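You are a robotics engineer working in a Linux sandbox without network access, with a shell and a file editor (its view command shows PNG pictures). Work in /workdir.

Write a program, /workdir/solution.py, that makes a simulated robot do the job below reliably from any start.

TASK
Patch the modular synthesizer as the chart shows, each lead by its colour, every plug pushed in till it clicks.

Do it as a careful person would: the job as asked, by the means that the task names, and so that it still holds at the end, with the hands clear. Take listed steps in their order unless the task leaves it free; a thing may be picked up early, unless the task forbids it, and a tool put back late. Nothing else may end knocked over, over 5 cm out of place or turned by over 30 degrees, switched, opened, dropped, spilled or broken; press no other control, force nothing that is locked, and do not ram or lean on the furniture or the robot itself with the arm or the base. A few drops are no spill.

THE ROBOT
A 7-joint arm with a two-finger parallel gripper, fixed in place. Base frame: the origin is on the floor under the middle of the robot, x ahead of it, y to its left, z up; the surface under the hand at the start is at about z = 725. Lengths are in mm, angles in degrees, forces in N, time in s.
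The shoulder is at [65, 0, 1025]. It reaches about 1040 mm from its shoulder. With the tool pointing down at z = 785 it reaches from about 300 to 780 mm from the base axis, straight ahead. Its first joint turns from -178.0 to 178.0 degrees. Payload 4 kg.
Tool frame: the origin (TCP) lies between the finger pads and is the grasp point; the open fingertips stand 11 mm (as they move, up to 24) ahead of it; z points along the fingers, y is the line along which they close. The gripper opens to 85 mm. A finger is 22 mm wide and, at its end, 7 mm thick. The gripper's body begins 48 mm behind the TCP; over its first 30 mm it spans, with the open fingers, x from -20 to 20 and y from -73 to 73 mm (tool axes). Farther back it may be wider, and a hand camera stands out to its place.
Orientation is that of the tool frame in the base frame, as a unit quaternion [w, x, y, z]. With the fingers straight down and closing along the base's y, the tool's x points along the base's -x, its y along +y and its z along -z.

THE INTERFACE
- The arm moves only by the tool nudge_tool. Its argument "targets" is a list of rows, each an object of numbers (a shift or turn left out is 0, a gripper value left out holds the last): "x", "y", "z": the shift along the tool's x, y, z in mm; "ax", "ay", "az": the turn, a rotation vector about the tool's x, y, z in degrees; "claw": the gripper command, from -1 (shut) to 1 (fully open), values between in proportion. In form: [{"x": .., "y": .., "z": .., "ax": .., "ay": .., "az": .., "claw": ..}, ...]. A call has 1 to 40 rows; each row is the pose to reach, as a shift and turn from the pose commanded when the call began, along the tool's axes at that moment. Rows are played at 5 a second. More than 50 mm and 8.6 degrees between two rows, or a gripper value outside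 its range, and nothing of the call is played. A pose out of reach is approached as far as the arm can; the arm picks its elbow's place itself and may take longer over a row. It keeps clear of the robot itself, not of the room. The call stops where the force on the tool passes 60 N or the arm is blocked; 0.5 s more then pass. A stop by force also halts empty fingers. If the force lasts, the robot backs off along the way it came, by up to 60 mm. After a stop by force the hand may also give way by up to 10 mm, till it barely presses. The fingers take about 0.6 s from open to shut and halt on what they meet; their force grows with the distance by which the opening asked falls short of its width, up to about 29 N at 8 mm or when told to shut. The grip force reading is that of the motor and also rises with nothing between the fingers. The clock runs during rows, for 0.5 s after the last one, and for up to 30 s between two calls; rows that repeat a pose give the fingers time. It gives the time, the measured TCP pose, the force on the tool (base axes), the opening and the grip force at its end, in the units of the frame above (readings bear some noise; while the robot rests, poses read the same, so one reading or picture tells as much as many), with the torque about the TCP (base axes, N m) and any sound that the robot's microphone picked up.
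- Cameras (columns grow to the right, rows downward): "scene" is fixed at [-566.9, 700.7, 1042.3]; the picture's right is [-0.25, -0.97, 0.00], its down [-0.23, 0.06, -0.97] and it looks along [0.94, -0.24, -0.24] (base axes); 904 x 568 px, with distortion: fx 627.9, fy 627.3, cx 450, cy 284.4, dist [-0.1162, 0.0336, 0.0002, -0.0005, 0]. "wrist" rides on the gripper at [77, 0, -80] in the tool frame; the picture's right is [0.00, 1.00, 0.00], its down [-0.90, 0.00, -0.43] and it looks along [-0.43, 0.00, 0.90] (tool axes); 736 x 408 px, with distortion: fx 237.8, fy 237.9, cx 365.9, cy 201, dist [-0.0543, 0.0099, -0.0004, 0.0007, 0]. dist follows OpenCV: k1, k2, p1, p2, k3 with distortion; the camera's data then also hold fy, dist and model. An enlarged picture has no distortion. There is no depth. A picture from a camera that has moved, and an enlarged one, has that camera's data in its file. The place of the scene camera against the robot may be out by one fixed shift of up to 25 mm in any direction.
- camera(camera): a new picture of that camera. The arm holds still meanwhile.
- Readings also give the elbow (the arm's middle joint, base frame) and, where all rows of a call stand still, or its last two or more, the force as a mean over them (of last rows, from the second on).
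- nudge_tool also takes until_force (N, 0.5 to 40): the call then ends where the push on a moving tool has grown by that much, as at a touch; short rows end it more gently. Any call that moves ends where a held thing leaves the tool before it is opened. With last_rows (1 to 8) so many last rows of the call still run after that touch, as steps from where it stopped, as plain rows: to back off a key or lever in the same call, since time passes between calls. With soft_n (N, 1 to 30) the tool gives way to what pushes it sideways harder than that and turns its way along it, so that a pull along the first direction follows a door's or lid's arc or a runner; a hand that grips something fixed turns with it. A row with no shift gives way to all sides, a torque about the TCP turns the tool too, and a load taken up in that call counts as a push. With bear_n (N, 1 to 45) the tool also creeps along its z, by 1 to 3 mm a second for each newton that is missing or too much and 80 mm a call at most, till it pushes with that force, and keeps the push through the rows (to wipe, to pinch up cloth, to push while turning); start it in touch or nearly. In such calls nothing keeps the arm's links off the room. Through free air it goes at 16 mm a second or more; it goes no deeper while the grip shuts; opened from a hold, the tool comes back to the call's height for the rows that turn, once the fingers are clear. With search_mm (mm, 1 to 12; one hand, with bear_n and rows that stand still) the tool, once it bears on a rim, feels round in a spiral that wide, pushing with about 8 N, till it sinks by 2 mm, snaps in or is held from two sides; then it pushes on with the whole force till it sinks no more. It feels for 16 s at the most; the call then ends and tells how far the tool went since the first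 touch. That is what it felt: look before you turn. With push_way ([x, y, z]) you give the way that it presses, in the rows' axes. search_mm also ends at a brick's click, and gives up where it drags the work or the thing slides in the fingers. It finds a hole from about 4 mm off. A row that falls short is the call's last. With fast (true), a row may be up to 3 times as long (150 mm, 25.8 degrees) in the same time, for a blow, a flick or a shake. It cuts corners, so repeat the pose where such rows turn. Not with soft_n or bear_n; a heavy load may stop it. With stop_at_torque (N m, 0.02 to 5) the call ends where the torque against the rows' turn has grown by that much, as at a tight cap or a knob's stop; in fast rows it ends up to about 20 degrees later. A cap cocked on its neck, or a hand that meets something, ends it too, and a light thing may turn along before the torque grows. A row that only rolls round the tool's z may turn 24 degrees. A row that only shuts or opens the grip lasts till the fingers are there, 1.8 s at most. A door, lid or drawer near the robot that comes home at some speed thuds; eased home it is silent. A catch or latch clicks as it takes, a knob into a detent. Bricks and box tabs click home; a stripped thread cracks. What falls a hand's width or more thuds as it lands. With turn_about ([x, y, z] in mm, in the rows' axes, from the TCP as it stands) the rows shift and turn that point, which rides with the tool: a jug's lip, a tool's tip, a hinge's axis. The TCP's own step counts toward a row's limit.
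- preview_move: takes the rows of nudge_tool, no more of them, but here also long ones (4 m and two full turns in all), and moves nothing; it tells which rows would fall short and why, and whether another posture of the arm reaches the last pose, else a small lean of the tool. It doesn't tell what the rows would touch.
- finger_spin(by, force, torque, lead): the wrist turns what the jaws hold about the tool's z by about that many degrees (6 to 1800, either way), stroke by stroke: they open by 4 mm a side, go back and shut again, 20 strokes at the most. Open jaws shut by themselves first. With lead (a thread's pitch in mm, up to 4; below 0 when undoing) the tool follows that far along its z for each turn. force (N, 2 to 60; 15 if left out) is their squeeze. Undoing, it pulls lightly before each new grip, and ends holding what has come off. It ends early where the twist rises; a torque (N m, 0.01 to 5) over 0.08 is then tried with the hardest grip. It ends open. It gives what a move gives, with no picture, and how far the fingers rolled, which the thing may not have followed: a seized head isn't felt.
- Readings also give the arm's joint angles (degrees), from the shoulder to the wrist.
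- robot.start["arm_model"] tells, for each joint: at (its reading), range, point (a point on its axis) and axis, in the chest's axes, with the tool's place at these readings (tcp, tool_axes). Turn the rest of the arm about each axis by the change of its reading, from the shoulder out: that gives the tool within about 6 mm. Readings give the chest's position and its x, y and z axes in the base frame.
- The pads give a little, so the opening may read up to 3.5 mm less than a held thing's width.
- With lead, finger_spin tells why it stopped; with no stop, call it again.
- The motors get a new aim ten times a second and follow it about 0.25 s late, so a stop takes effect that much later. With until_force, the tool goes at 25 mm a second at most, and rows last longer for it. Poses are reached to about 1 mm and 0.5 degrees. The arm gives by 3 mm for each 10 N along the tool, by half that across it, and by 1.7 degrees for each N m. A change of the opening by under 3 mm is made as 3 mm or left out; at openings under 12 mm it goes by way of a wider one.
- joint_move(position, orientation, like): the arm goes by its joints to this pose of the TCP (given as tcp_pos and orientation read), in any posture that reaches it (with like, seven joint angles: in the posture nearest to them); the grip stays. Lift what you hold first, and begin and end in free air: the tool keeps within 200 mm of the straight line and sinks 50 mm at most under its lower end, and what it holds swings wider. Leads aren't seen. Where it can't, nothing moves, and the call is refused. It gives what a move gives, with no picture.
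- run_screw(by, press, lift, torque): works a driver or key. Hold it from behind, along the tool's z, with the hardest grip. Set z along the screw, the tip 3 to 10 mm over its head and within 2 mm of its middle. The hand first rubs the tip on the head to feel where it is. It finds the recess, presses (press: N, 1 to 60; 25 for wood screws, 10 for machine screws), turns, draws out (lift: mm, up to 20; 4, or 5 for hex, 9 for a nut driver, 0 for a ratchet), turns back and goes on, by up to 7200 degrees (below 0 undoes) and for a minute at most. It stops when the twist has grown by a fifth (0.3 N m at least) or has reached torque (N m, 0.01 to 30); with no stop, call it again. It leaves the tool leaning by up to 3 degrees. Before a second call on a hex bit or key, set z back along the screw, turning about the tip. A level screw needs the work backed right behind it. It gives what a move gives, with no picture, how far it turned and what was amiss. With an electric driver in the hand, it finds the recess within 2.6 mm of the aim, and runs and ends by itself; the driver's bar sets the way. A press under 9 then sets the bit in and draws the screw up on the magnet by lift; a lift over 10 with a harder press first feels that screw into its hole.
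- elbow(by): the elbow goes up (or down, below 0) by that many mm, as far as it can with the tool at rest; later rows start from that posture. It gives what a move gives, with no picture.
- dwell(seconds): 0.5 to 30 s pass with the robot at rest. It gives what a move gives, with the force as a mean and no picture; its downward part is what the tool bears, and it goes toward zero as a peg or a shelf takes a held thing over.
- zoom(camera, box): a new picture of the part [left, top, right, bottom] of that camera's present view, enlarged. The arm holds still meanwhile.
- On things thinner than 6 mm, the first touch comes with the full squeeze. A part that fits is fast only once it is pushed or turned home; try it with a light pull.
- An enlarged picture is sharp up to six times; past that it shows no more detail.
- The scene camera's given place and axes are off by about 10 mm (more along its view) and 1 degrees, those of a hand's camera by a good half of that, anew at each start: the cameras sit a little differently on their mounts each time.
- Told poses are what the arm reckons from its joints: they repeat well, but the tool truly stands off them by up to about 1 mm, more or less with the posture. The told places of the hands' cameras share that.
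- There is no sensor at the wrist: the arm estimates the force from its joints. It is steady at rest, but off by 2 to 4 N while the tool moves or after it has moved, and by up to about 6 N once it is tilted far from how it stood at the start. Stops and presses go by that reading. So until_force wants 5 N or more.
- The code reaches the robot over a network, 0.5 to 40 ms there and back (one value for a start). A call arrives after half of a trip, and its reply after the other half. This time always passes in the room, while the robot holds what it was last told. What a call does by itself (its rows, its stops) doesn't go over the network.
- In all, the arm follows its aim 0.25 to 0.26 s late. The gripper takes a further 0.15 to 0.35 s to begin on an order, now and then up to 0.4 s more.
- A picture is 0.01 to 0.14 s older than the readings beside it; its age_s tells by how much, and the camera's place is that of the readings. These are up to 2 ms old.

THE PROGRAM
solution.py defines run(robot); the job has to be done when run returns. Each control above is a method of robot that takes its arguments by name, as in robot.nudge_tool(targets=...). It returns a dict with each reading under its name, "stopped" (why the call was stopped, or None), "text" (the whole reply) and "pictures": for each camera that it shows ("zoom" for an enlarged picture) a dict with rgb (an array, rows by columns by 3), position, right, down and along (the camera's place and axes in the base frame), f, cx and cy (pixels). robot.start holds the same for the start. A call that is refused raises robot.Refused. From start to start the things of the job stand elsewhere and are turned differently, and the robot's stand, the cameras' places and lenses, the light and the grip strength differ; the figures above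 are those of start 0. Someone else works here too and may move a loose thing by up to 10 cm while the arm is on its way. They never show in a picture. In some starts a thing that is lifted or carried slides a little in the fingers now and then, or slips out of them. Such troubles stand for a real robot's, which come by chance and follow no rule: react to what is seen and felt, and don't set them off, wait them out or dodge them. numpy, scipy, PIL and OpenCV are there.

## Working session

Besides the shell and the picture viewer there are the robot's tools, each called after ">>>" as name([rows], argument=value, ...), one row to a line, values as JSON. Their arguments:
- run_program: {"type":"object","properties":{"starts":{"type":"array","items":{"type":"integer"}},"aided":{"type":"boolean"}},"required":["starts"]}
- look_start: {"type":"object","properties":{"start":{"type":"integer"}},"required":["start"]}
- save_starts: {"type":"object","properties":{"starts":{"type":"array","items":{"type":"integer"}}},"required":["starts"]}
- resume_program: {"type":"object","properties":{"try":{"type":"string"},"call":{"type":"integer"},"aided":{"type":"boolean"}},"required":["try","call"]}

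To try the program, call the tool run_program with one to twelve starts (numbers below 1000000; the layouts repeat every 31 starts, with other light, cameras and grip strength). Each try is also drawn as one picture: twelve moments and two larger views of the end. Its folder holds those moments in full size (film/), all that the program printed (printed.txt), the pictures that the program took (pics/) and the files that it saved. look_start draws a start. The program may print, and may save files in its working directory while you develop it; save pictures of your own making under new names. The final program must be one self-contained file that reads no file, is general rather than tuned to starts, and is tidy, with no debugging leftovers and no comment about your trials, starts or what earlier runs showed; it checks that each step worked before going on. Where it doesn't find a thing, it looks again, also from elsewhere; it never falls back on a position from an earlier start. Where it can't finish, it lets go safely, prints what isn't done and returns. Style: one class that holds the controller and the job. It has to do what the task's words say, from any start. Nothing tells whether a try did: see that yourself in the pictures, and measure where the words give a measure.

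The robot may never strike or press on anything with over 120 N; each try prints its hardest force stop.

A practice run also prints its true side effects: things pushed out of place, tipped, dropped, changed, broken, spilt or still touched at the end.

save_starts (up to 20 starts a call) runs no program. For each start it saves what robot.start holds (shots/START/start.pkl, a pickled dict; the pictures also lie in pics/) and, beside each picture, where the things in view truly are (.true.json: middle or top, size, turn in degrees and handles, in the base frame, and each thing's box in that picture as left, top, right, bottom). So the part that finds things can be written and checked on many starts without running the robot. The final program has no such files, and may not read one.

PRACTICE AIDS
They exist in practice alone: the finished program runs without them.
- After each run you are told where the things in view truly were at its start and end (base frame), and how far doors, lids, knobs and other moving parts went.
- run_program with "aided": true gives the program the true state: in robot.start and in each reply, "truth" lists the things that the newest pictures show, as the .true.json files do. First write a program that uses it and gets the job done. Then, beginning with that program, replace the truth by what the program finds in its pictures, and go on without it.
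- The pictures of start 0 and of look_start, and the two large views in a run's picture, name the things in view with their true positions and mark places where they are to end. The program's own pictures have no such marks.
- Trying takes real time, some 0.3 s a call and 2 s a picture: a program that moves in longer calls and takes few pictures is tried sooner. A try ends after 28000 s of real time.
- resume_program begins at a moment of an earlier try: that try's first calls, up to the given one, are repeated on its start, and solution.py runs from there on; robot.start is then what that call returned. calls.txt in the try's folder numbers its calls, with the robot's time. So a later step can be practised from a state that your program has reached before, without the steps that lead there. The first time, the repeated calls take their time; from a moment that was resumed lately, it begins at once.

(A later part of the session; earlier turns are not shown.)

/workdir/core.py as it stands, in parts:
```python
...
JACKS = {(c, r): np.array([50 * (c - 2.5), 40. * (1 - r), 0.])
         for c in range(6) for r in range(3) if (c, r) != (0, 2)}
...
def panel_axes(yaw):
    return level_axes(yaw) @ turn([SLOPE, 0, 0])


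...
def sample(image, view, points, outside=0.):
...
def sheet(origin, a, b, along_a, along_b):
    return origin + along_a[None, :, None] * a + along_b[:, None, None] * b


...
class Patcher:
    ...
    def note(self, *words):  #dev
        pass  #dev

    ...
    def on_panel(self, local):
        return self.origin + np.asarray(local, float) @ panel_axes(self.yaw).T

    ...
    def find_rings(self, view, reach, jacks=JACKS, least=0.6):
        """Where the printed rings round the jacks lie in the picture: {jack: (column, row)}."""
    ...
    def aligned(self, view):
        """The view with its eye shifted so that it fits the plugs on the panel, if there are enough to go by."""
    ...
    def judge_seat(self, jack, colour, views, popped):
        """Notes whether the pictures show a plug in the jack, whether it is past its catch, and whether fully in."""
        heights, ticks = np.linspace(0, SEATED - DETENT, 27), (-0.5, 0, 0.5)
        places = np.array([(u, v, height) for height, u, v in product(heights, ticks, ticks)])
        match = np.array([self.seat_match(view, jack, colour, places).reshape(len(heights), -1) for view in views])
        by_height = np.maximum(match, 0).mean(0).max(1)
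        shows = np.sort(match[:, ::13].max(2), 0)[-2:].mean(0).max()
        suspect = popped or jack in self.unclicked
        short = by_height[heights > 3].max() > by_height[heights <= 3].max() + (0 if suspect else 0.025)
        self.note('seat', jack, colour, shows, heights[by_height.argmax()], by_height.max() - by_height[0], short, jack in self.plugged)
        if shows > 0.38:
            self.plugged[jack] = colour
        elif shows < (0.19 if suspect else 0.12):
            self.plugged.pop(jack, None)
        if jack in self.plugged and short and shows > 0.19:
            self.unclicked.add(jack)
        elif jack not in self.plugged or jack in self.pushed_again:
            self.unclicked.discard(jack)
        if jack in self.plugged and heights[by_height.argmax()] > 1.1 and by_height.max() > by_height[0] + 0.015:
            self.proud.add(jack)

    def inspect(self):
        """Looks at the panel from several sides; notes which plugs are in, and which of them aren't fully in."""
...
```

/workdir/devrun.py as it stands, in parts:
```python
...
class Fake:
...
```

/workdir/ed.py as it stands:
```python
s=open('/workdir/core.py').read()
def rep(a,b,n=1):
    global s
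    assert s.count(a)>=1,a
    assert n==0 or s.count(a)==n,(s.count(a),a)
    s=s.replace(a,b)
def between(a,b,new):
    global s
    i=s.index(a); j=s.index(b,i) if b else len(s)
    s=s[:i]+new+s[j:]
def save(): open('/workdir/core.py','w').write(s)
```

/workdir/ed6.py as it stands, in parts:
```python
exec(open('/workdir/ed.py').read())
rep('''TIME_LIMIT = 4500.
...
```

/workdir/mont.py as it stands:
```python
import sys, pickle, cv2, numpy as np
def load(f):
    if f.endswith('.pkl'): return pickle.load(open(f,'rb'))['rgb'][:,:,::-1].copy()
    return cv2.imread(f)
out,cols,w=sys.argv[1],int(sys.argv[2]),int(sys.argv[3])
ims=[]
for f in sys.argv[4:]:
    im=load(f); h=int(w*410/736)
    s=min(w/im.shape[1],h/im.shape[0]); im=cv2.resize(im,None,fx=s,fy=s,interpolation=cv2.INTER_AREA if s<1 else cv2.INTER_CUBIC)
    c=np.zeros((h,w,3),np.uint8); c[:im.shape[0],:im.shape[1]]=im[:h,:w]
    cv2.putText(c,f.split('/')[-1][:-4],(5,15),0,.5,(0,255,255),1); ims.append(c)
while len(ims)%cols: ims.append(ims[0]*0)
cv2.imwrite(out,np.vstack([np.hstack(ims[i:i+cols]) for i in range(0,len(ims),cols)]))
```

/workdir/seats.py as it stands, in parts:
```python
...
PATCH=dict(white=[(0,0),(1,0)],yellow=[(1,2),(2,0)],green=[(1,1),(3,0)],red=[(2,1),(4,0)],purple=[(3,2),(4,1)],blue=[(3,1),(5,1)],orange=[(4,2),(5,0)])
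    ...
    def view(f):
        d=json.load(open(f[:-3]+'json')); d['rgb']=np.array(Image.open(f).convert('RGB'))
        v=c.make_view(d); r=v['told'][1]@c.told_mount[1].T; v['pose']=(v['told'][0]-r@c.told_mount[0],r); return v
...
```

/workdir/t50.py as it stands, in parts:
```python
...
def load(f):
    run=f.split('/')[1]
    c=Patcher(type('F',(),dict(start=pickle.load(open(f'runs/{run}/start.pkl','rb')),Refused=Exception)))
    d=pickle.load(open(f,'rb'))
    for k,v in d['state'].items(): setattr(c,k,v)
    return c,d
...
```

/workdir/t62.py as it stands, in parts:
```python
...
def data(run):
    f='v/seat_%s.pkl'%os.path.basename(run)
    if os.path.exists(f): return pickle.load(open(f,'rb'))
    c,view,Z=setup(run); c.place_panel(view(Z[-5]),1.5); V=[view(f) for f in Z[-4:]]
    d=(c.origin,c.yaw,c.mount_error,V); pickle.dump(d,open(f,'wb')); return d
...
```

View /workdir/v/a.jpg

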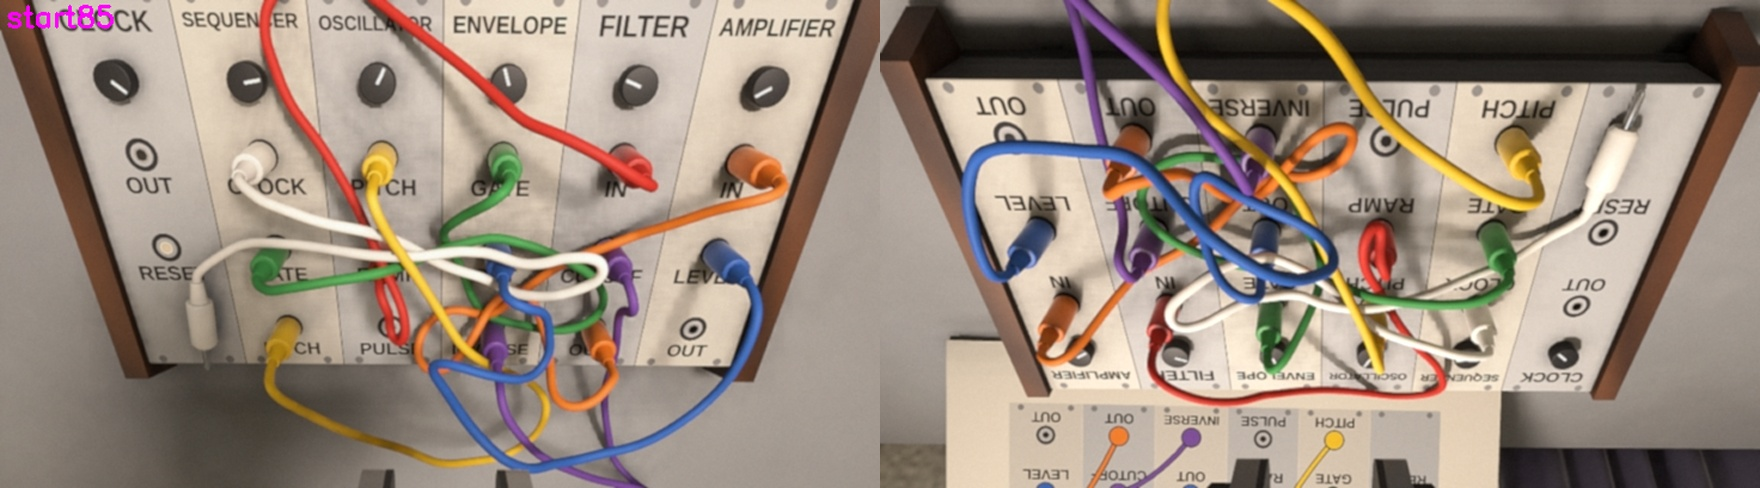

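```bash
cd /workdir; grep -n "def find_rings" -A42 core.py; cat seats.py | head -40; cat t50.py | head -20; awk '$2>1440 && $2<1500' runs/028_start85/calls.txt | tr '\n' ';' | cut -c1-1500
```

```text
803:    def find_rings(self, view, reach, jacks=JACKS, least=0.6):
804-        """Where the printed rings round the jacks lie in the picture: {jack: (column, row)}."""
805-        cell = 0.25
806-        ticks = np.arange(-8, 8.01, cell)
807-        radius = np.hypot(*np.meshgrid(ticks, ticks))
808-        pattern = cv2.GaussianBlur(((radius < 4.3) | (radius > 6.5)).astype(np.float32), (0, 0), 1.2)
809-        mask = ((radius > 4.7) & (radius < 7.9)).astype(np.float32)
810-        grey = np.log(view['rgb'].astype(np.float32).mean(2) + 12)
811-        ticks = np.arange(-8 - reach, 8.01 + reach, cell)
812-        u, v, _ = panel_axes(self.yaw).T
813-        found = {}
814-        for jack in jacks:
815-            middle = self.on_panel(JACKS[jack])
816-            patch = sample(grey, view, sheet(middle, u, v, ticks, ticks), -1)
817-            if np.mean(patch < 0) > 0.3:
818-                continue
819-            match = np.nan_to_num(cv2.matchTemplate(patch, pattern, cv2.TM_CCOEFF_NORMED, mask=mask), posinf=0)
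820-            j, i = np.unravel_index(match.argmax(), match.shape)
821-            if match[j, i] < least or not (0 < i < len(match) - 1 and 0 < j < len(match) - 1):
822-                continue
823-            du, dv = np.array([summit(match[j], i), summit(match[:, i], j)]) * cell - reach
824-            found[jack] = du * u + dv * v
825-        typical = np.median(list(found.values()), 0) if found else 0
826-        return {jack: project(view, self.on_panel(JACKS[jack]) + offset)
827-                for jack, offset in found.items() if norm(offset - typical) < 9}
828-
829-    def fit_panel(self, sightings):
830-        """Fits the panel's place and the hand camera's mount to the rings seen from several poses.
831-
832-        Tells whether the pictures agree.
833-        """
834-        def residuals(x):
835-            out = [(x[2:3] - TABLE_HEIGHT - PANEL_OVER_TABLE) / 2, x[4:7] / [6, 6, 12], x[7:10] / 0.012]
836-            for k, (view, rings) in enumerate(sightings):
837-                slack = x[10 + 6 * k:16 + 6 * k]
838-                points = x[:3] + np.array([JACKS[j] for j in rings]) @ panel_axes(x[3]).T
839-                seen = project(self.corrected(view, x[4:10] + slack), points)
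840-                out += [(seen - np.array(list(rings.values()))).ravel() / 0.3, slack[:3] / 0.5, slack[3:] / 0.002]
841-            return np.concatenate(out)
842-
843-        x = np.r_[self.origin, self.yaw, self.mount_error, np.zeros(6 * len(sightings))]
844-        scale = np.r_[1, 1, 1, 0.005, [1, 1, 1, 0.005, 0.005, 0.005] * (len(sightings) + 1)]
845-        x = least_squares(residuals, x, x_scale=scale).x
import sys,json,glob,re
from devrun import *
from PIL import Image
PATCH=dict(white=[(0,0),(1,0)],yellow=[(1,2),(2,0)],green=[(1,1),(3,0)],red=[(2,1),(4,0)],purple=[(3,2),(4,1)],blue=[(3,1),(5,1)],orange=[(4,2),(5,0)])
num=lambda f:int(re.search(r'/(\d+)_',f[f.index('pics'):]).group(1))
def setup(run):
    c=Patcher(Fake(0)); c.opening=OPEN
    def view(f):
        d=json.load(open(f[:-3]+'json')); d['rgb']=np.array(Image.open(f).convert('RGB'))
        v=c.make_view(d); r=v['told'][1]@c.told_mount[1].T; v['pose']=(v['told'][0]-r@c.told_mount[0],r); return v
    W=sorted(glob.glob(run+'/pics/*_wrist.png'),key=num); Z=sorted(glob.glob(run+'/pics/*_zoom.png'),key=num)
    _,c.origin,c.yaw=c.search_panel(view(W[1]),781+np.arange(-10,21,10.))
    S=[]
    for f in Z[:7]:
        v=view(f); r=c.find_rings(v,19)
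        if len(r)>=5: S.append((v,r)); c.fit_panel(S)
    c.view_panel=lambda: view(Z[7])
    c.learn_face([c.corrected(v,c.mount_error) for v,_ in S]); c.patch=PATCH
    return c,view,Z
if __name__=='__main__':
  for run in sys.argv[1:]:
    c,view,Z=setup(run); o,y=c.origin,c.yaw
    c.place_panel(view(Z[-5]),1.5); V=[view(f) for f in Z[-4:]]
    out=[]
    for col,js in PATCH.items():
        for j in js:
            m=np.array([c.seat_match(v,j,col) for v in V]); b=np.maximum(m,0).mean(0).max((1,2))
            out.append('%s%.1f(%.2f)'%(col[0],b.argmax()*6.5/8,b.max()))
    print(run[-7:],'shift %.0f %.1f'%(norm(c.origin-o),np.degrees(c.yaw-y)),' '.join(out),flush=True)
import sys,pickle,numpy as np,cv2
from devrun import *
from at import *
def load(f):
    run=f.split('/')[1]
    c=Patcher(type('F',(),dict(start=pickle.load(open(f'runs/{run}/start.pkl','rb')),Refused=Exception)))
    d=pickle.load(open(f,'rb'))
    for k,v in d['state'].items(): setattr(c,k,v)
    return c,d
if __name__=='__main__':
  ims=[]
  for f in sys.argv[1:]:
    c,d=load(f); view=d['view']; p,r=view['pose']; colour=f.split('_')[-1][:-4]
    m,mid,way=d['plugs'][0]
    tinted=None if colour=='white' else colour
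    x,z,a=(q.ravel() for q in np.meshgrid(np.arange(-20,20,1.),np.arange(0,40,1.),np.radians(np.arange(0,130,4.))))
    y0=(r.T@(mid-p))[1]
    M=p+np.column_stack([x,0*x+y0,z])@r.T; W=np.column_stack([np.sin(a),0*a,np.cos(a)])@r.T
    s=c.plug_match(view,tinted,M,W,0.8)
    res=[]
1050 1440.2 s nudge_tool;1051 1441.8 s nudge_tool;1052 1443.5 s nudge_tool;1053 1445.0 s nudge_tool;1054 1448.0 s nudge_tool;1055 1449.6 s preview_move;1056 1453.0 s nudge_tool;1057 1453.0 s preview_move;1058 1454.5 s nudge_tool;1059 1455.7 s nudge_tool;1060 1457.7 s nudge_tool;1061 1458.8 s nudge_tool;1062 1460.2 s nudge_tool;1063 1461.3 s nudge_tool;1064 1461.3 s preview_move;1065 1463.0 s nudge_tool;1066 1463.0 s preview_move;1067 1465.0 s nudge_tool;1068 1465.0 s preview_move;1069 1467.1 s nudge_tool;1070 1469.2 s preview_move;1071 1472.5 s nudge_tool;1072 1472.6 s preview_move;1073 1474.6 s nudge_tool;1074 1475.9 s nudge_tool;1075 1477.6 s nudge_tool;1076 1478.9 s nudge_tool;1077 1483.6 s nudge_tool;1078 1484.5 s nudge_tool;1079 1486.5 s nudge_tool;1080 1488.4 s nudge_tool;1081 1488.4 s preview_move;1082 1491.4 s nudge_tool;1083 1492.9 s nudge_tool;1084 1494.7 s nudge_tool;1085 1496.0 s nudge_tool;1086 1496.1 s preview_move;1087 1497.7 s nudge_tool;1088 1497.7 s preview_move;1089 1499.5 s nudge_tool;1090 1499.6 s preview_move;
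```

```bash
cd /workdir; cat > t67.py <<'P'
from t62 import *
import t50
def openness(c,view,jack,inner=2.4):
    ticks=np.arange(-8,8.01,.25); radius=np.hypot(*np.meshgrid(ticks,ticks))
    pattern=cv2.GaussianBlur(((radius<4.3)|(radius>6.5)).astype(np.float32),(0,0),1.6)
    mask=((radius>inner)&(radius<7.9)).astype(np.float32)
    grey=np.log(view['rgb'].astype(np.float32).mean(2)+12)
    ticks=np.arange(-10,10.01,.25); u,v,_=panel_axes(c.yaw).T
    patch=sample(grey,view,sheet(c.on_panel(JACKS[jack]),u,v,ticks,ticks),-1)
    if patch.min()<0: return 0.
    return float(np.nan_to_num(cv2.matchTemplate(patch,pattern,cv2.TM_CCOEFF_NORMED,mask=mask),posinf=0).max())
def sets():
    for run in sorted(glob.glob('runs/02[68]*')):
        c=Patcher(Fake(0)); c.origin,c.yaw,c.mount_error,V=data(run); c.patch=PATCH; c.plugged={j:col for col,js in PATCH.items() for j in js}
        yield run[5:],c,[c.aligned(v) for v in V]
    for run in sorted(glob.glob('runs/02[2-57]*')):
        fs=sorted(glob.glob(run+'/d/*inspect.pkl'))
        for i in range(0,len(fs)-3,4):
            L=[t50.load(f) for f in fs[i:i+4]]; c=L[-1][0]; V=[d['view'] for _,d in L]
            yield run[5:]+' '+fs[i][-16:-12],c,V if run[5:8]=='027' else [c.aligned(v) for v in V]
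if __name__=='__main__':
    out=[]
    for tag,c,V in sets():
        keep=dict(c.plugged); R=[]; c.note=lambda *w: R.append(w)
        col={j:k for k,js in c.patch.items() for j in js}
        for j in JACKS:
            R.clear()
            if j in col: c.judge_seat(j,col[j],V,False)
            out.append((tag,j,col.get(j),j in keep,R[0][3] if R else None,[openness(c,v,j) for v in V]))
        c.plugged=keep
    pickle.dump(out,open('v/open.pkl','wb'))
P
time python t67.py; cat > t68.py <<'P'
import pickle,numpy as np
D=pickle.load(open('v/open.pkl','rb'))
def show(L,n):
    for t,j,c,k,s,o in L[:n]: print('  ',t,j,c,k,s and round(s,2),np.round(o,2))
P=[d for d in D if d[3]]; E=[d for d in D if not d[3]]
print(len(P),len(E))
print('believed in, most open'); show(sorted(P,key=lambda d:-max(d[5])),14)
print('believed empty, least open'); show(sorted(E,key=lambda d:max(d[5])),22)
print('believed in, least showing'); show(sorted(P,key=lambda d:d[4]),12)
print('believed empty, most showing'); show(sorted([d for d in E if d[4] is not None],key=lambda d:-d[4]),12)
print(np.percentile([max(d[5]) for d in E],[5,10,25,50,75]))
P
python t68.py
```

```text
819 252
believed in, most open
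   028_start85 (0, 0) white True 0.22 [0.91 0.   0.92 0.9 ]
   024_start67 0982 (4, 0) red True 0.58 [0.49 0.54 0.3  0.64]
   026_start73 (1, 2) yellow True 0.76 [0.46 0.5  0.46 0.63]
   022_start53 0895 (3, 2) purple True 0.54 [0.51 0.33 0.23 0.63]
   028_start88 (1, 2) yellow True 0.63 [0.28 0.42 0.28 0.63]
   028_start88 (5, 1) blue True 0.66 [0.53 0.62 0.5  0.  ]
   024_start61 1347 (1, 2) yellow True 0.68 [0.34 0.38 0.37 0.62]
   026_start77 (1, 2) yellow True 0.65 [0.52 0.28 0.4  0.61]
   022_start53 0895 (4, 2) orange True 0.69 [0.46 0.5  0.51 0.61]
   024_start66 1014 (1, 2) yellow True 0.79 [0.27 0.43 0.41 0.6 ]
   024_start67 1057 (1, 1) green True 0.61 [0.6  0.35 0.51 0.28]
   027_start75 1594 (4, 1) purple True 0.43 [0.6  0.43 0.5  0.35]
   024_start59 0898 (1, 2) yellow True 0.62 [0.53 0.49 0.39 0.6 ]
   028_start85 (1, 2) yellow True 0.7 [0.56 0.4  0.38 0.6 ]
believed empty, least open
   026_start73 (0, 1) None False None [0.65 0.   0.36 0.61]
   027_start70 1328 (2, 2) None False None [0.43 0.66 0.6  0.52]
   027_start70 1398 (2, 2) None False None [0.44 0.67 0.6  0.51]
   026_start72 (2, 2) None False None [0.66 0.2  0.68 0.68]
   027_start75 1594 (0, 1) None False None [0.62 0.58 0.7  0.66]
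   027_start79 1356 (5, 2) None False None [0.71 0.6  0.53 0.69]
   027_start79 1292 (5, 2) None False None [0.72 0.6  0.49 0.7 ]
   022_start54 1585 (2, 2) None False None [0.46 0.46 0.72 0.45]
   022_start47 1192 (5, 2) None False None [0.61 0.21 0.49 0.76]
   026_start74 (2, 2) None False None [0.44 0.79 0.71 0.48]
   026_start76 (2, 2) None False None [0.71 0.81 0.55 0.53]
   024_start68 0903 (2, 2) None False None [0.81 0.59 0.82 0.46]
   028_start86 (5, 2) None False None [0.83 0.5  0.   0.65]
   028_start82 (0, 1) None False None [0.84 0.   0.   0.79]
   026_start79 (2, 2) None False None [0.68 0.7  0.67 0.85]
   026_start72 (5, 2) None False None [0.85 0.75 0.   0.86]
   026_start77 (5, 2) None False None [0.86 0.83 0.   0.76]
   027_start79 1292 (2, 2) None False None [0.44 0.86 0.84 0.55]
   027_start75 2050 (2, 2) None False None [0.48 0.87 0.86 0.47]
   027_start75 2019 (2, 2) None False None [0.41 0.87 0.86 0.47]
   028_start85 (2, 2) None False None [0.59 0.87 0.66 0.57]
   028_start101 (2, 2) None False None [0.48 0.68 0.87 0.71]
believed in, least showing
   024_start63 1009 (4, 1) purple True 0.16 [0.27 0.58 0.25 0.51]
   028_start85 (0, 0) white True 0.22 [0.91 0.   0.92 0.9 ]
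   028_start85 (3, 1) blue True 0.27 [0.12 0.1  0.43 0.12]
   028_start87 (0, 0) white True 0.33 [0.32 0.   0.39 0.47]
   026_start72 (3, 1) blue True 0.33 [0.34 0.18 0.17 0.26]
   026_start74 (0, 0) white True 0.34 [0.18 0.   0.35 0.19]
   028_start83 (1, 0) white True 0.36 [0.24 0.   0.31 0.44]
   028_start82 (0, 0) white True 0.36 [0.35 0.   0.48 0.25]
   028_start86 (0, 0) white True 0.37 [0.24 0.   0.31 0.41]
   027_start72 1341 (3, 2) purple True 0.37 [0.41 0.14 0.3  0.39]
   027_start75 1594 (0, 0) white True 0.38 [0.42 0.   0.   0.52]
   024_start65 1170 (0, 0) white True 0.38 [0.49 0.   0.39 0.54]
believed empty, most showing
   024_start60 2612 (1, 0) white False 0.24 [0.17 0.16 0.92 0.16]
   024_start60 0455 (1, 0) white False 0.15 [0.93 0.15 0.21 0.13]
   027_start75 1263 (5, 1) blue False 0.14 [0.92 0.6  0.   0.91]
   024_start60 1868 (0, 0) white False 0.14 [0.94 0.   0.15 0.13]
   024_start60 1868 (1, 0) white False 0.13 [0.93 0.28 0.16 0.21]
   027_start75 1594 (5, 1) blue False 0.12 [0.9  0.57 0.   0.88]
   024_start60 1868 (1, 1) green False 0.12 [0.95 0.22 0.17 0.47]
   024_start60 2612 (3, 2) purple False 0.12 [0.15 0.09 0.93 0.04]
   024_start60 2612 (4, 1) purple False 0.12 [0.16 0.09 0.93 0.12]
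   027_start72 1152 (2, 0) yellow False 0.11 [0.92 0.91 0.31 0.8 ]
   024_start60 1111 (1, 2) yellow False 0.11 [0.93 0.19 0.19 0.11]
   024_start60 1111 (1, 0) white False 0.11 [0.93 0.15 0.16 0.13]
[0.83899813 0.88734546 0.91349447 0.92431274 0.9296585 ]
real	4m22.720s
user	4m28.884s
sys	0m1.876s
```

```bash
cd /workdir; ls runs/028_start85/pics | grep png | awk -F_ '$1>985 && $1<1150' | sort -n | tr '\n' ' '; echo; awk '$1>=1015 && $1<=1062' runs/028_start85/calls.txt | awk '{printf "%s:%s:%s ",$1,$2,substr($4,1,4)}'; ls runs/028_start85/film; python t62.py .5 .4 runs/028_start*
```

```text
1039_zoom.png 1042_wrist.png 1043_zoom.png 1047_zoom.png 1059_zoom.png 1062_zoom.png 1065_zoom.png 1086_wrist.png 1090_wrist.png 1093_zoom.png 1096_zoom.png 1098_zoom.png 1100_zoom.png 
1015:1386.0:prev 1016:1387.8:nudg 1017:1389.2:nudg 1018:1390.3:nudg 1019:1391.4:nudg 1020:1391.6:prev 1021:1394.3:nudg 1022:1394.3:prev 1023:1397.0:nudg 1024:1397.1:prev 1025:1397.1:came 1026:1399.3:prev 1027:1400.4:nudg 1028:1400.4:prev 1029:1400.5:came 1030:1402.5:nudg 1031:1404.8:nudg 1032:1404.8:zoom 1033:1407.5:nudg 1034:1409.3:nudg 1035:1409.3:zoom 1036:1412.5:nudg 1037:1412.6:zoom 1038:1417.8:nudg 1039:1417.8:zoom 1040:1421.2:prev 1041:1423.7:nudg 1042:1424.9:nudg 1043:1426.5:nudg 1044:1427.9:nudg 1045:1428.1:prev 1046:1432.5:nudg 1047:1432.6:prev 1048:1438.4:nudg 1049:1438.5:prev 1050:1440.2:nudg 1051:1441.8:nudg 1052:1443.5:nudg 1053:1445.0:nudg 1054:1448.0:nudg 1055:1449.6:prev 1056:1453.0:nudg 1057:1453.0:prev 1058:1454.5:nudg 1059:1455.7:nudg 1060:1457.7:nudg 1061:1458.8:nudg 1062:1460.2:nudg 00_0s.png
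01_71s.png
02_130s.png
03_272s.png
04_418s.png
05_714s.png
06_890s.png
07_1218s.png
08_1499s.png
09_2046s.png
10_2390s.png
11_2731s.png
01 w-0.5  w-0.2  y-0.2  y 0.0  g 0.5  g-0.2  r-0.2  r 0.0  p 0.0  p-0.2  b 0.5  b-0.2  o-0.2  o-0.5  | 0.2 0.6 0.2 0.2
81 w 0.8  w 0.2  y 0.5  y 0.2  g 0.2  g 0.2  r 0.0  r 0.2  p-0.2  p-0.2  b 0.5  b-0.5  o-0.2  o 1.2* | 0.8 1.6 0.9 0.9
82 w 0.2  w-0.2  y 0.2  y-0.2  g 0.0  g 0.0  r-0.2  r-0.5  p 0.2  p 0.2  b 0.0  b 0.0  o-0.2  o-0.2  | 0.2 0.6 0.2 0.0
83 w 0.0  w-0.2  y 0.0  y-0.2  g 0.0  g-0.2  r-0.2  r-0.2  p-0.8  p 0.2  b 0.0  b-0.2  o 0.2  o-0.5  | 0.4 0.5 0.2 0.0
84 w 1.5* w-0.2  y-0.2  y 0.0  g-0.2  g-0.5  r-0.2  r-0.5  p 0.0  p-0.5  b-0.2  b-0.8  o 0.0  o-1.0  | 0.0 0.8 0.2 0.6
85 w-1.5  w 0.2  y-0.2  y-0.2  g 0.5  g-0.8  r-0.5  r-0.5  p 0.8  p-0.2  b-0.2  b-0.5  o-1.2  o-0.8  | 0.5 0.2 0.2 0.4
86 w 0.0  w 0.0  y-0.2  y 0.0  g 0.0  g-0.5  r-0.2  r-0.2  p-1.0  p 0.0  b-0.5  b-1.5  o-0.8  o 0.0  | 0.9 1.5 2.1 0.4
87 w-0.2  w 0.0  y-0.2  y 0.0  g-0.2  g 0.0  r 0.0  r 0.0  p-0.2  p 0.2  b-0.2  b 0.0  o-0.5  o-0.2  | 0.4 0.7 0.6 0.5
88 w 0.2  w-0.5  y 0.0  y-0.2  g 0.2  g-0.2  r 1.2* r 0.0  p 0.0  p 0.0  b 0.2  b 0.5  o 0.5  o 0.0  | 0.2 0.8 0.2 0.6
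89 w-0.2  w-0.2  y 0.0  y 0.0  g 0.2  g 0.2  r 0.2  r 0.2  p 0.0  p 0.0  b 0.2  b-0.2  o-0.2  o 0.0  | 0.6 0.6 0.4 0.6
90 w-0.2  w 0.2  y 0.0  y 0.2  g 0.0  g 0.0  r 0.2  r-0.2  p 0.2  p-0.2  b 0.0  b 0.0  o-0.5  o-0.2  | 0.6 0.6 0.8 1.6
92 w-0.2  w-0.5  y 0.0  y-0.5  g 0.0  g-0.2  r-0.2  r-0.5  p-0.5  p-0.2  b 0.0  b-0.8  o-0.2  o 0.0  | 0.5 0.4 0.0 0.4
```

View /workdir/runs/028_start85/film.png

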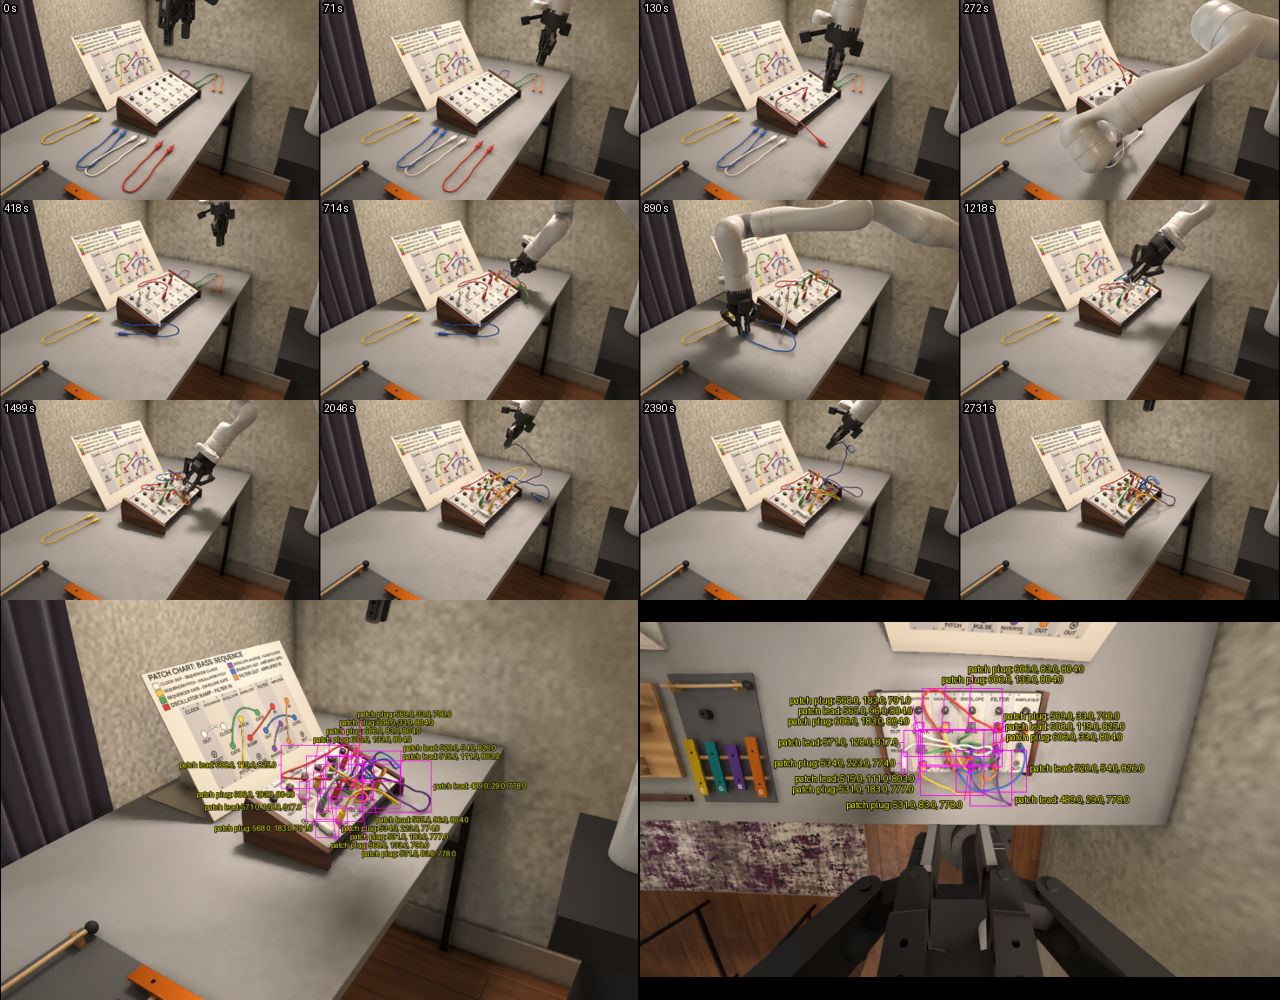

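```bash
cd /workdir; python - <<'P'
import json,glob,re,subprocess
fs=sorted(glob.glob('runs/028_start85/pics/*.png'),key=lambda f:int(re.search(r'pics/(\d+)_',f).group(1)))
print(json.load(open(fs[100][:-3]+'json')).keys())
calls=[l.split() for l in open('runs/028_start85/calls.txt')]
pc=[c for c in calls if c[3] in('camera','zoom')]
print(len(pc),len(fs))
fs2=[f for f in fs if not f.split('/')[-1].startswith('000')]
sel=[(c[1],f) for c,f in zip(pc,fs2) if 1290<float(c[1])<1640]
print([(t,f.split('/')[-1]) for t,f in sel])
P
```

```text
dict_keys(['position', 'right', 'down', 'along', 'f', 'cx', 'cy', 'age_s'])
279 281
[('1344.0', '1039_zoom.png'), ('1347.7', '1042_wrist.png'), ('1349.1', '1043_zoom.png'), ('1352.3', '1047_zoom.png'), ('1363.2', '1059_zoom.png'), ('1367.9', '1062_zoom.png'), ('1372.1', '1065_zoom.png'), ('1397.1', '1086_wrist.png'), ('1400.5', '1090_wrist.png'), ('1404.8', '1093_zoom.png'), ('1409.3', '1096_zoom.png'), ('1412.6', '1098_zoom.png'), ('1417.8', '1100_zoom.png'), ('1519.7', '1166_zoom.png'), ('1523.6', '1169_zoom.png'), ('1526.4', '1172_zoom.png'), ('1532.6', '1177_zoom.png'), ('1543.6', '1190_zoom.png'), ('1548.3', '1195_wrist.png'), ('1549.8', '1196_zoom.png'), ('1552.5', '1199_zoom.png'), ('1561.5', '1208_zoom.png'), ('1566.4', '1211_zoom.png'), ('1570.9', '1214_zoom.png'), ('1586.2', '1225_wrist.png'), ('1590.5', '1228_zoom.png'), ('1594.2', '1230_zoom.png'), ('1597.0', '1232_zoom.png'), ('1601.6', '1234_zoom.png'), ('1633.7', '1253_zoom.png'), ('1638.5', '1257_zoom.png')]
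```

```bash
cd /workdir; D=runs/028_start85/pics; python mont.py v/a.jpg 3 560 runs/028_start85/film/07_1218s.png $D/1042_wrist.png $D/1086_wrist.png $D/1090_wrist.png $D/1100_zoom.png runs/028_start85/film/08_1499s.png $D/1166_zoom.png $D/1169_zoom.png $D/1177_zoom.png
```

```text
(no output)
```

View /workdir/v/a.jpg

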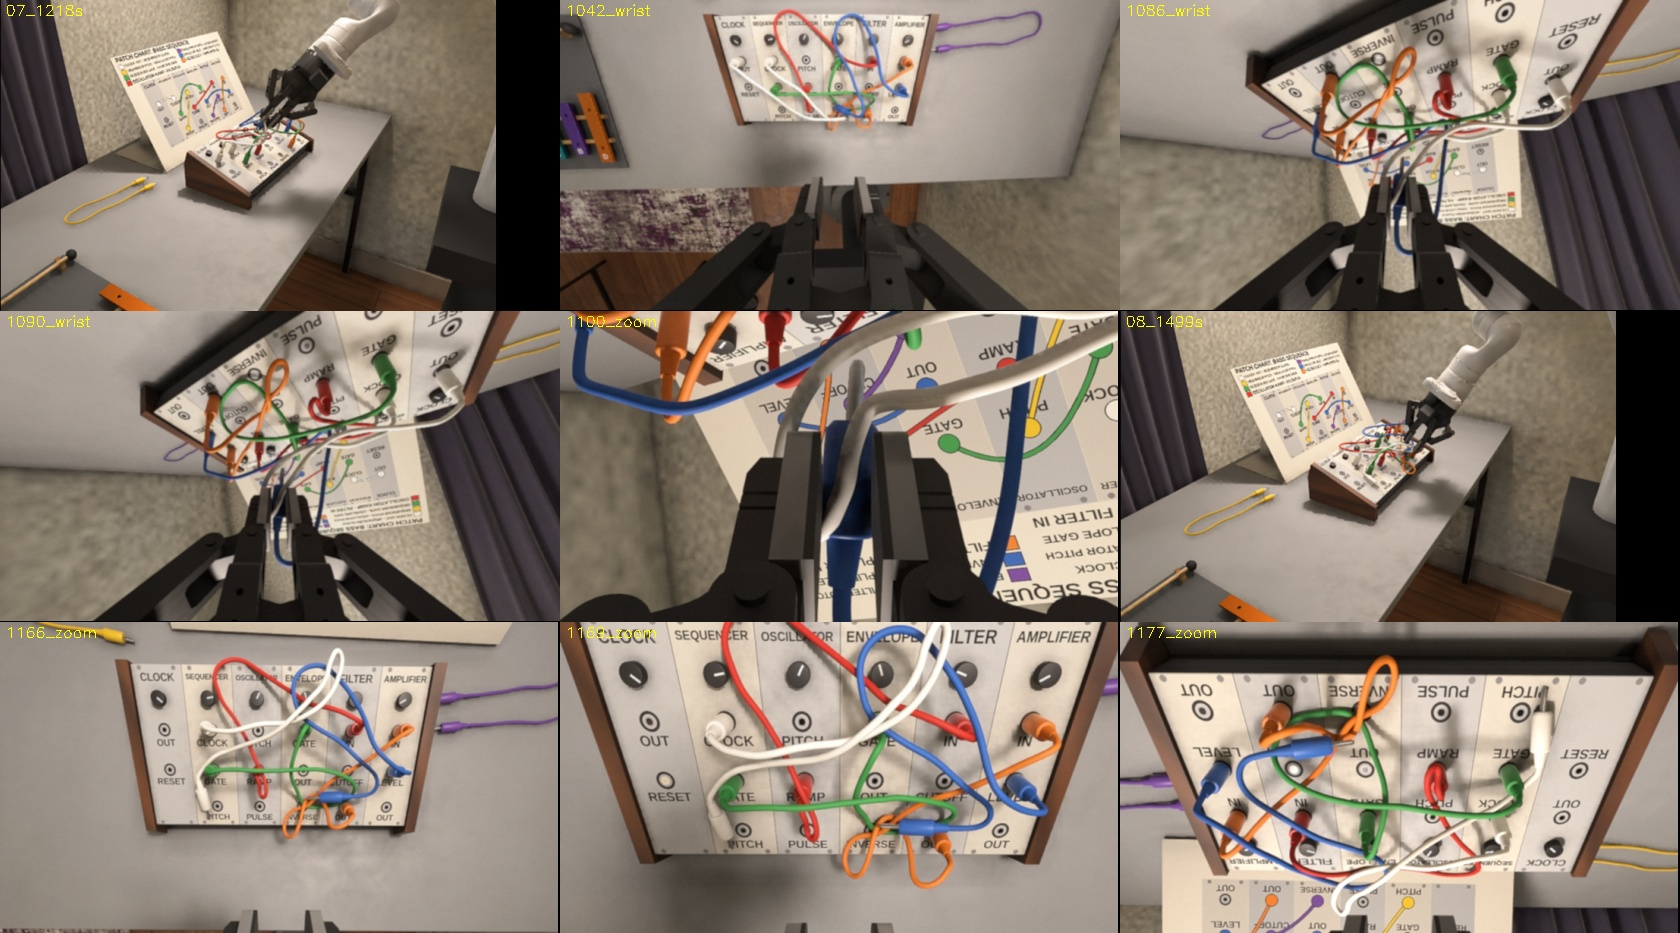

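```bash
cd /workdir; cat > ed7.py <<'P'
exec(open('/workdir/ed.py').read())
rep('''    def find_rings(self, view, reach, jacks=JACKS, least=0.6):
        """Where the printed rings round the jacks lie in the picture: {jack: (column, row)}."""
''','''    def find_rings(self, view, reach, jacks=JACKS, least=0.6, bare=False):
        """Where the printed rings round the jacks lie in the picture: {jack: (column, row)}.

        With bare, only those count whose bright nut shows as well, so that no plug is in them.
        """
''')
rep('''        mask = ((radius > 4.7) & (radius < 7.9)).astype(np.float32)
''','''        mask = ((radius > (2.4 if bare else 4.7)) & (radius < 7.9)).astype(np.float32)
''')
rep('''        if shows > 0.38:
            self.plugged[jack] = colour
        elif shows < (0.19 if suspect else 0.12):
            self.plugged.pop(jack, None)
''','''        bare = any(self.find_rings(view, 2.5, [jack], 0.74, bare=True) for view in views)
        self.note('bare', jack, bare)
        if bare or shows < (0.19 if suspect else 0.12) + 0.07 * (colour == 'white'):
            self.plugged.pop(jack, None)
        elif shows > 0.38:
            self.plugged[jack] = colour
''')
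save()
P
python ed7.py; cat > t69.py <<'P'
from t67 import *
half=int(sys.argv[1]); n=0; tot=[0,0,0,0,0]
for k,(tag,c,V) in enumerate(sets()):
    if k%2!=half: continue
    for j in JACKS:
        b=[any(c.find_rings(v,2.5,[j],t,bare=True) for v in V) for t in (.67,.74,.8)]
        if j in c.plugged:
            tot[0]+=1
            if b[0]: print('in but bare',tag,j,b,flush=True)
        else:
            tot[1]+=1
            for i in range(3): tot[2+i]+=b[i]
print(tot)
P
(python t69.py 0 > s1.txt &  python t69.py 1 > s2.txt; wait); cat s1.txt s2.txt; grep -n "def find_plugs" -A62 core.py; grep -n "def survey" -A50 core.py
```

```text
[416, 128, 127, 125, 125]
in but bare 028_start85 (0, 0) [True, True, True]
[403, 124, 124, 120, 118]
1418:    def find_plugs(self, colour):
1419-        """Yields lists of the loose plugs of a colour, as seen from one place after another."""
1420-        hints = [place for like, place in self.loose.get(colour, [])[:2] if like > 0.4]
1421-        if len(hints) == 2 and norm(hints[0] - hints[1]) < 150:
1422-            hints = [np.mean(hints, 0)]
1423-        stations = [self.on_table([u, v, 20]) for u, v in ((0, -110), (-230, 0), (230, 0), (-190, -160), (190, -160),
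1424-                                                           (0, 30), (-250, 130), (250, 130))]
1425-        last = hints[0] if hints else self.origin
1426-        stations.sort(key=lambda station: norm(station - last))
1427-        side = about_z(2.4 * self.unlifted) @ [0.45, 0, 1]
1428-        for place in hints + (stations[:3] if self.tether is not None and self.unlifted < 2 else stations):
1429-            if self.look_at(place, 310, lambda t, r: 0.8 * between(t, side) * bool(self.unlifted)):
1430-                yield self.plugs_in_sight(colour, place)
1431-
1432-    def clutter(self, view, points, colours):
1433-        """Whether a picture shows a lead of one of these colours at each point."""
1434-        on_table = self.support(points) > self.table_place(points)[..., 2] - 1
1435-        return np.any([(sample(self.tint(view, c), view, points) > 0.9) & (on_table | (c != 'white'))
1436-                       for c in colours], 0)
1437-
1438-    def covered(self, plug):
1439-        """How far other leads lie over a plug or where the fingertips would come down beside it, from 0 to 1."""
1440-        way, side = plug['way'], unit(np.cross(plug['way'], UP + 1e-3))
1441-        others = [c for c in self.patch if c != plug['colour']]
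1442-        beside = sheet(plug['middle'] - 3 * UP, way, side, np.arange(-13., 3), np.r_[-17:-9, 10:18])
1443-        over = sheet(plug['middle'] + 4 * UP, way, side, np.arange(-20., 13), np.arange(-3., 4))
1444-        return min(1, 4 * sum(self.clutter(plug['views'][0], grid, colours).mean()
1445-                              for grid, colours in ((beside, self.patch), (over, others))))
1446-
1447-    # ---- Choosing how to hold a plug
1448-
1449-    @staticmethod
1450-    def in_hand(angle):
1451-        """Middle and way of a plug in the tool's axes, when the fingers meet it at this angle from behind.
1452-
1453-        The fingertips' lower corner stands 5 mm beyond the plug's axis, so just clear of a table.
1454-        """
1455-        sin, cos = np.sin(np.radians(angle)), np.cos(np.radians(angle))
1456-        way = np.array([sin, 0, cos])
1457-        side = 1 if angle <= 90 else -1
1458-        return [-11 * side, 0, 24] + 5 * np.array([cos, 0, -sin]) + (11.5 * side - 5 * cos / sin) * way, way
1459-
1460-    @staticmethod
1461-    def holding(held, middle, axes):
1462-        """The tool's poses that put a held plug at middle, with its way as the z and the hand's y as the y of axes."""
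1463-        r = axes @ frame(held[1], np.cross([0, 1., 0], held[1])).T
1464-        return middle - r @ held[0], r
1465-
1466-    def grasps(self, plug, angles, near):
1467-        """Tool poses that take the plug, the poses from which they are approached, and the holds."""
1468-        way, middle = plug['way'], plug['middle']
1469-        roll = np.radians(np.r_[np.arange(0, 360, 15.), -18, -12, -8, -4, 4, 8, 12, 18])
1470-        level = frame(way, UP + 1e-3)
1471-        tops = np.vstack([np.cos(roll)[:, None] * level[:, 0] + np.sin(roll)[:, None] * level[:, 1], self.normal()])
1472-        out = []
1473-        for angle in angles:
1474-            held = self.in_hand(abs(angle))
1475-            p, r = self.holding(held, middle, frame(way, tops))
1476-            if angle < 0:
1477-                r = r * [-1, -1, 1]
1478-                held = held[0] * [-1, 1, 1], held[1] * [-1, 1, 1]
1479-            room = self.room(p, r, OPEN)
1480-            backs = unit(frame(way, tops)[..., 0] - r[..., 2])
1303:    def survey(self):
1304-        """Takes a wide picture and notes where loose plugs seem to be."""
1305-        self.overview = self.picture()
1306-        self.has_shifted(self.overview)
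1307-        for colour in self.patch:
1308-            new = [place[:2] for place in self.thick_places(self.overview, colour)]
1309-            old = [(0.9 * like, place) for like, place in self.loose.get(colour, [])
1310-                   if all(norm(place - other) > 25 for _, other in new)]
1311-            self.loose[colour] = sorted(new + old, key=lambda hint: -hint[0])[:4]
1312-
1313-    def plugs_in_sight(self, colour, middle):
1314-        """The loose plugs of a colour that show from here. White ones drown in a wide picture's glare."""
1315-        self.survey()
1316-        places = self.thick_places(self.overview, colour)[:6]
1317-        if colour == 'white':
1318-            closer = self.thick_places(self.close_up(middle, 200), colour)[:4]
1319-            places = closer + [a for a in places if all(norm(a[1] - b[1]) > 18 for b in closer)][:3]
1320-            places.sort(key=lambda place: -place[0])
1321-        self.show('survey_' + colour, self.overview, marks=[place[1] for place in places])
1322-        found = []
1323-        for _, resting, _ in places:
1324-            if len(found) + list(self.plugged.values()).count(colour) < 2:
1325-                plug = self.examine(colour, resting)
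1326-                if plug and all(norm(plug['middle'] - other['middle']) > 11 for other in found):
1327-                    found.append(plug)
1328-        self.note('in sight', colour, [p[0] for p in places], [(p['match'], p['flat'], self.table_place(p['middle']), p['way'] @ level_axes(self.yaw)) for p in found])
1329-        return found
1330-
1331-    def cross_sights(self, plug, view):
1332-        """Fits a plug to its last picture and to this one, whatever its distance in the former."""
1333-        first = plug['views'][0]
1334-        along = plug['middle'] + np.arange(-24, 61, 3.)[:, None] * unit(first['eye'] - plug['middle'])
1335-        thick = cv2.distanceTransform(np.uint8(self.tint(view, plug['colour']) > 0.5), cv2.DIST_L2, 5)
1336-        likely = sample(thick, view, along) * (self.support(along) > 2)
1337-        return self.search_plug([view, first], plug['colour'], np.array([plug['middle'], along[likely.argmax()]]))
1338-
1339-    def confirm(self, plug):
1340-        """Looks at a plug from a second side, and places it by both pictures."""
1341-        ray = unit(plug['views'][0]['eye'] - plug['middle'])
1342-        if not self.look_at(plug['middle'], 250, lambda t, r: 3 * np.maximum(28 - between(t, ray), 0)
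1343-                            + 30 * np.abs(t @ plug['way'])):
1344-            return False
1345-        view = self.close_up(plug['middle'], 80)
1346-        middle, way, match = self.cross_sights(plug, view)
1347-        self.note('confirm', match, self.table_place(middle), way @ level_axes(self.yaw))
1348-        self.show('confirm_' + plug['colour'], view, [(match[0], middle, way)])
1349-        if match.min() < 0.45 or self.in_a_jack(middle, way):
1350-            return False
1351-        plug.update(middle=middle, way=way, match=match.min(), views=[view, plug['views'][0]])
1352-        return True
1353-
```

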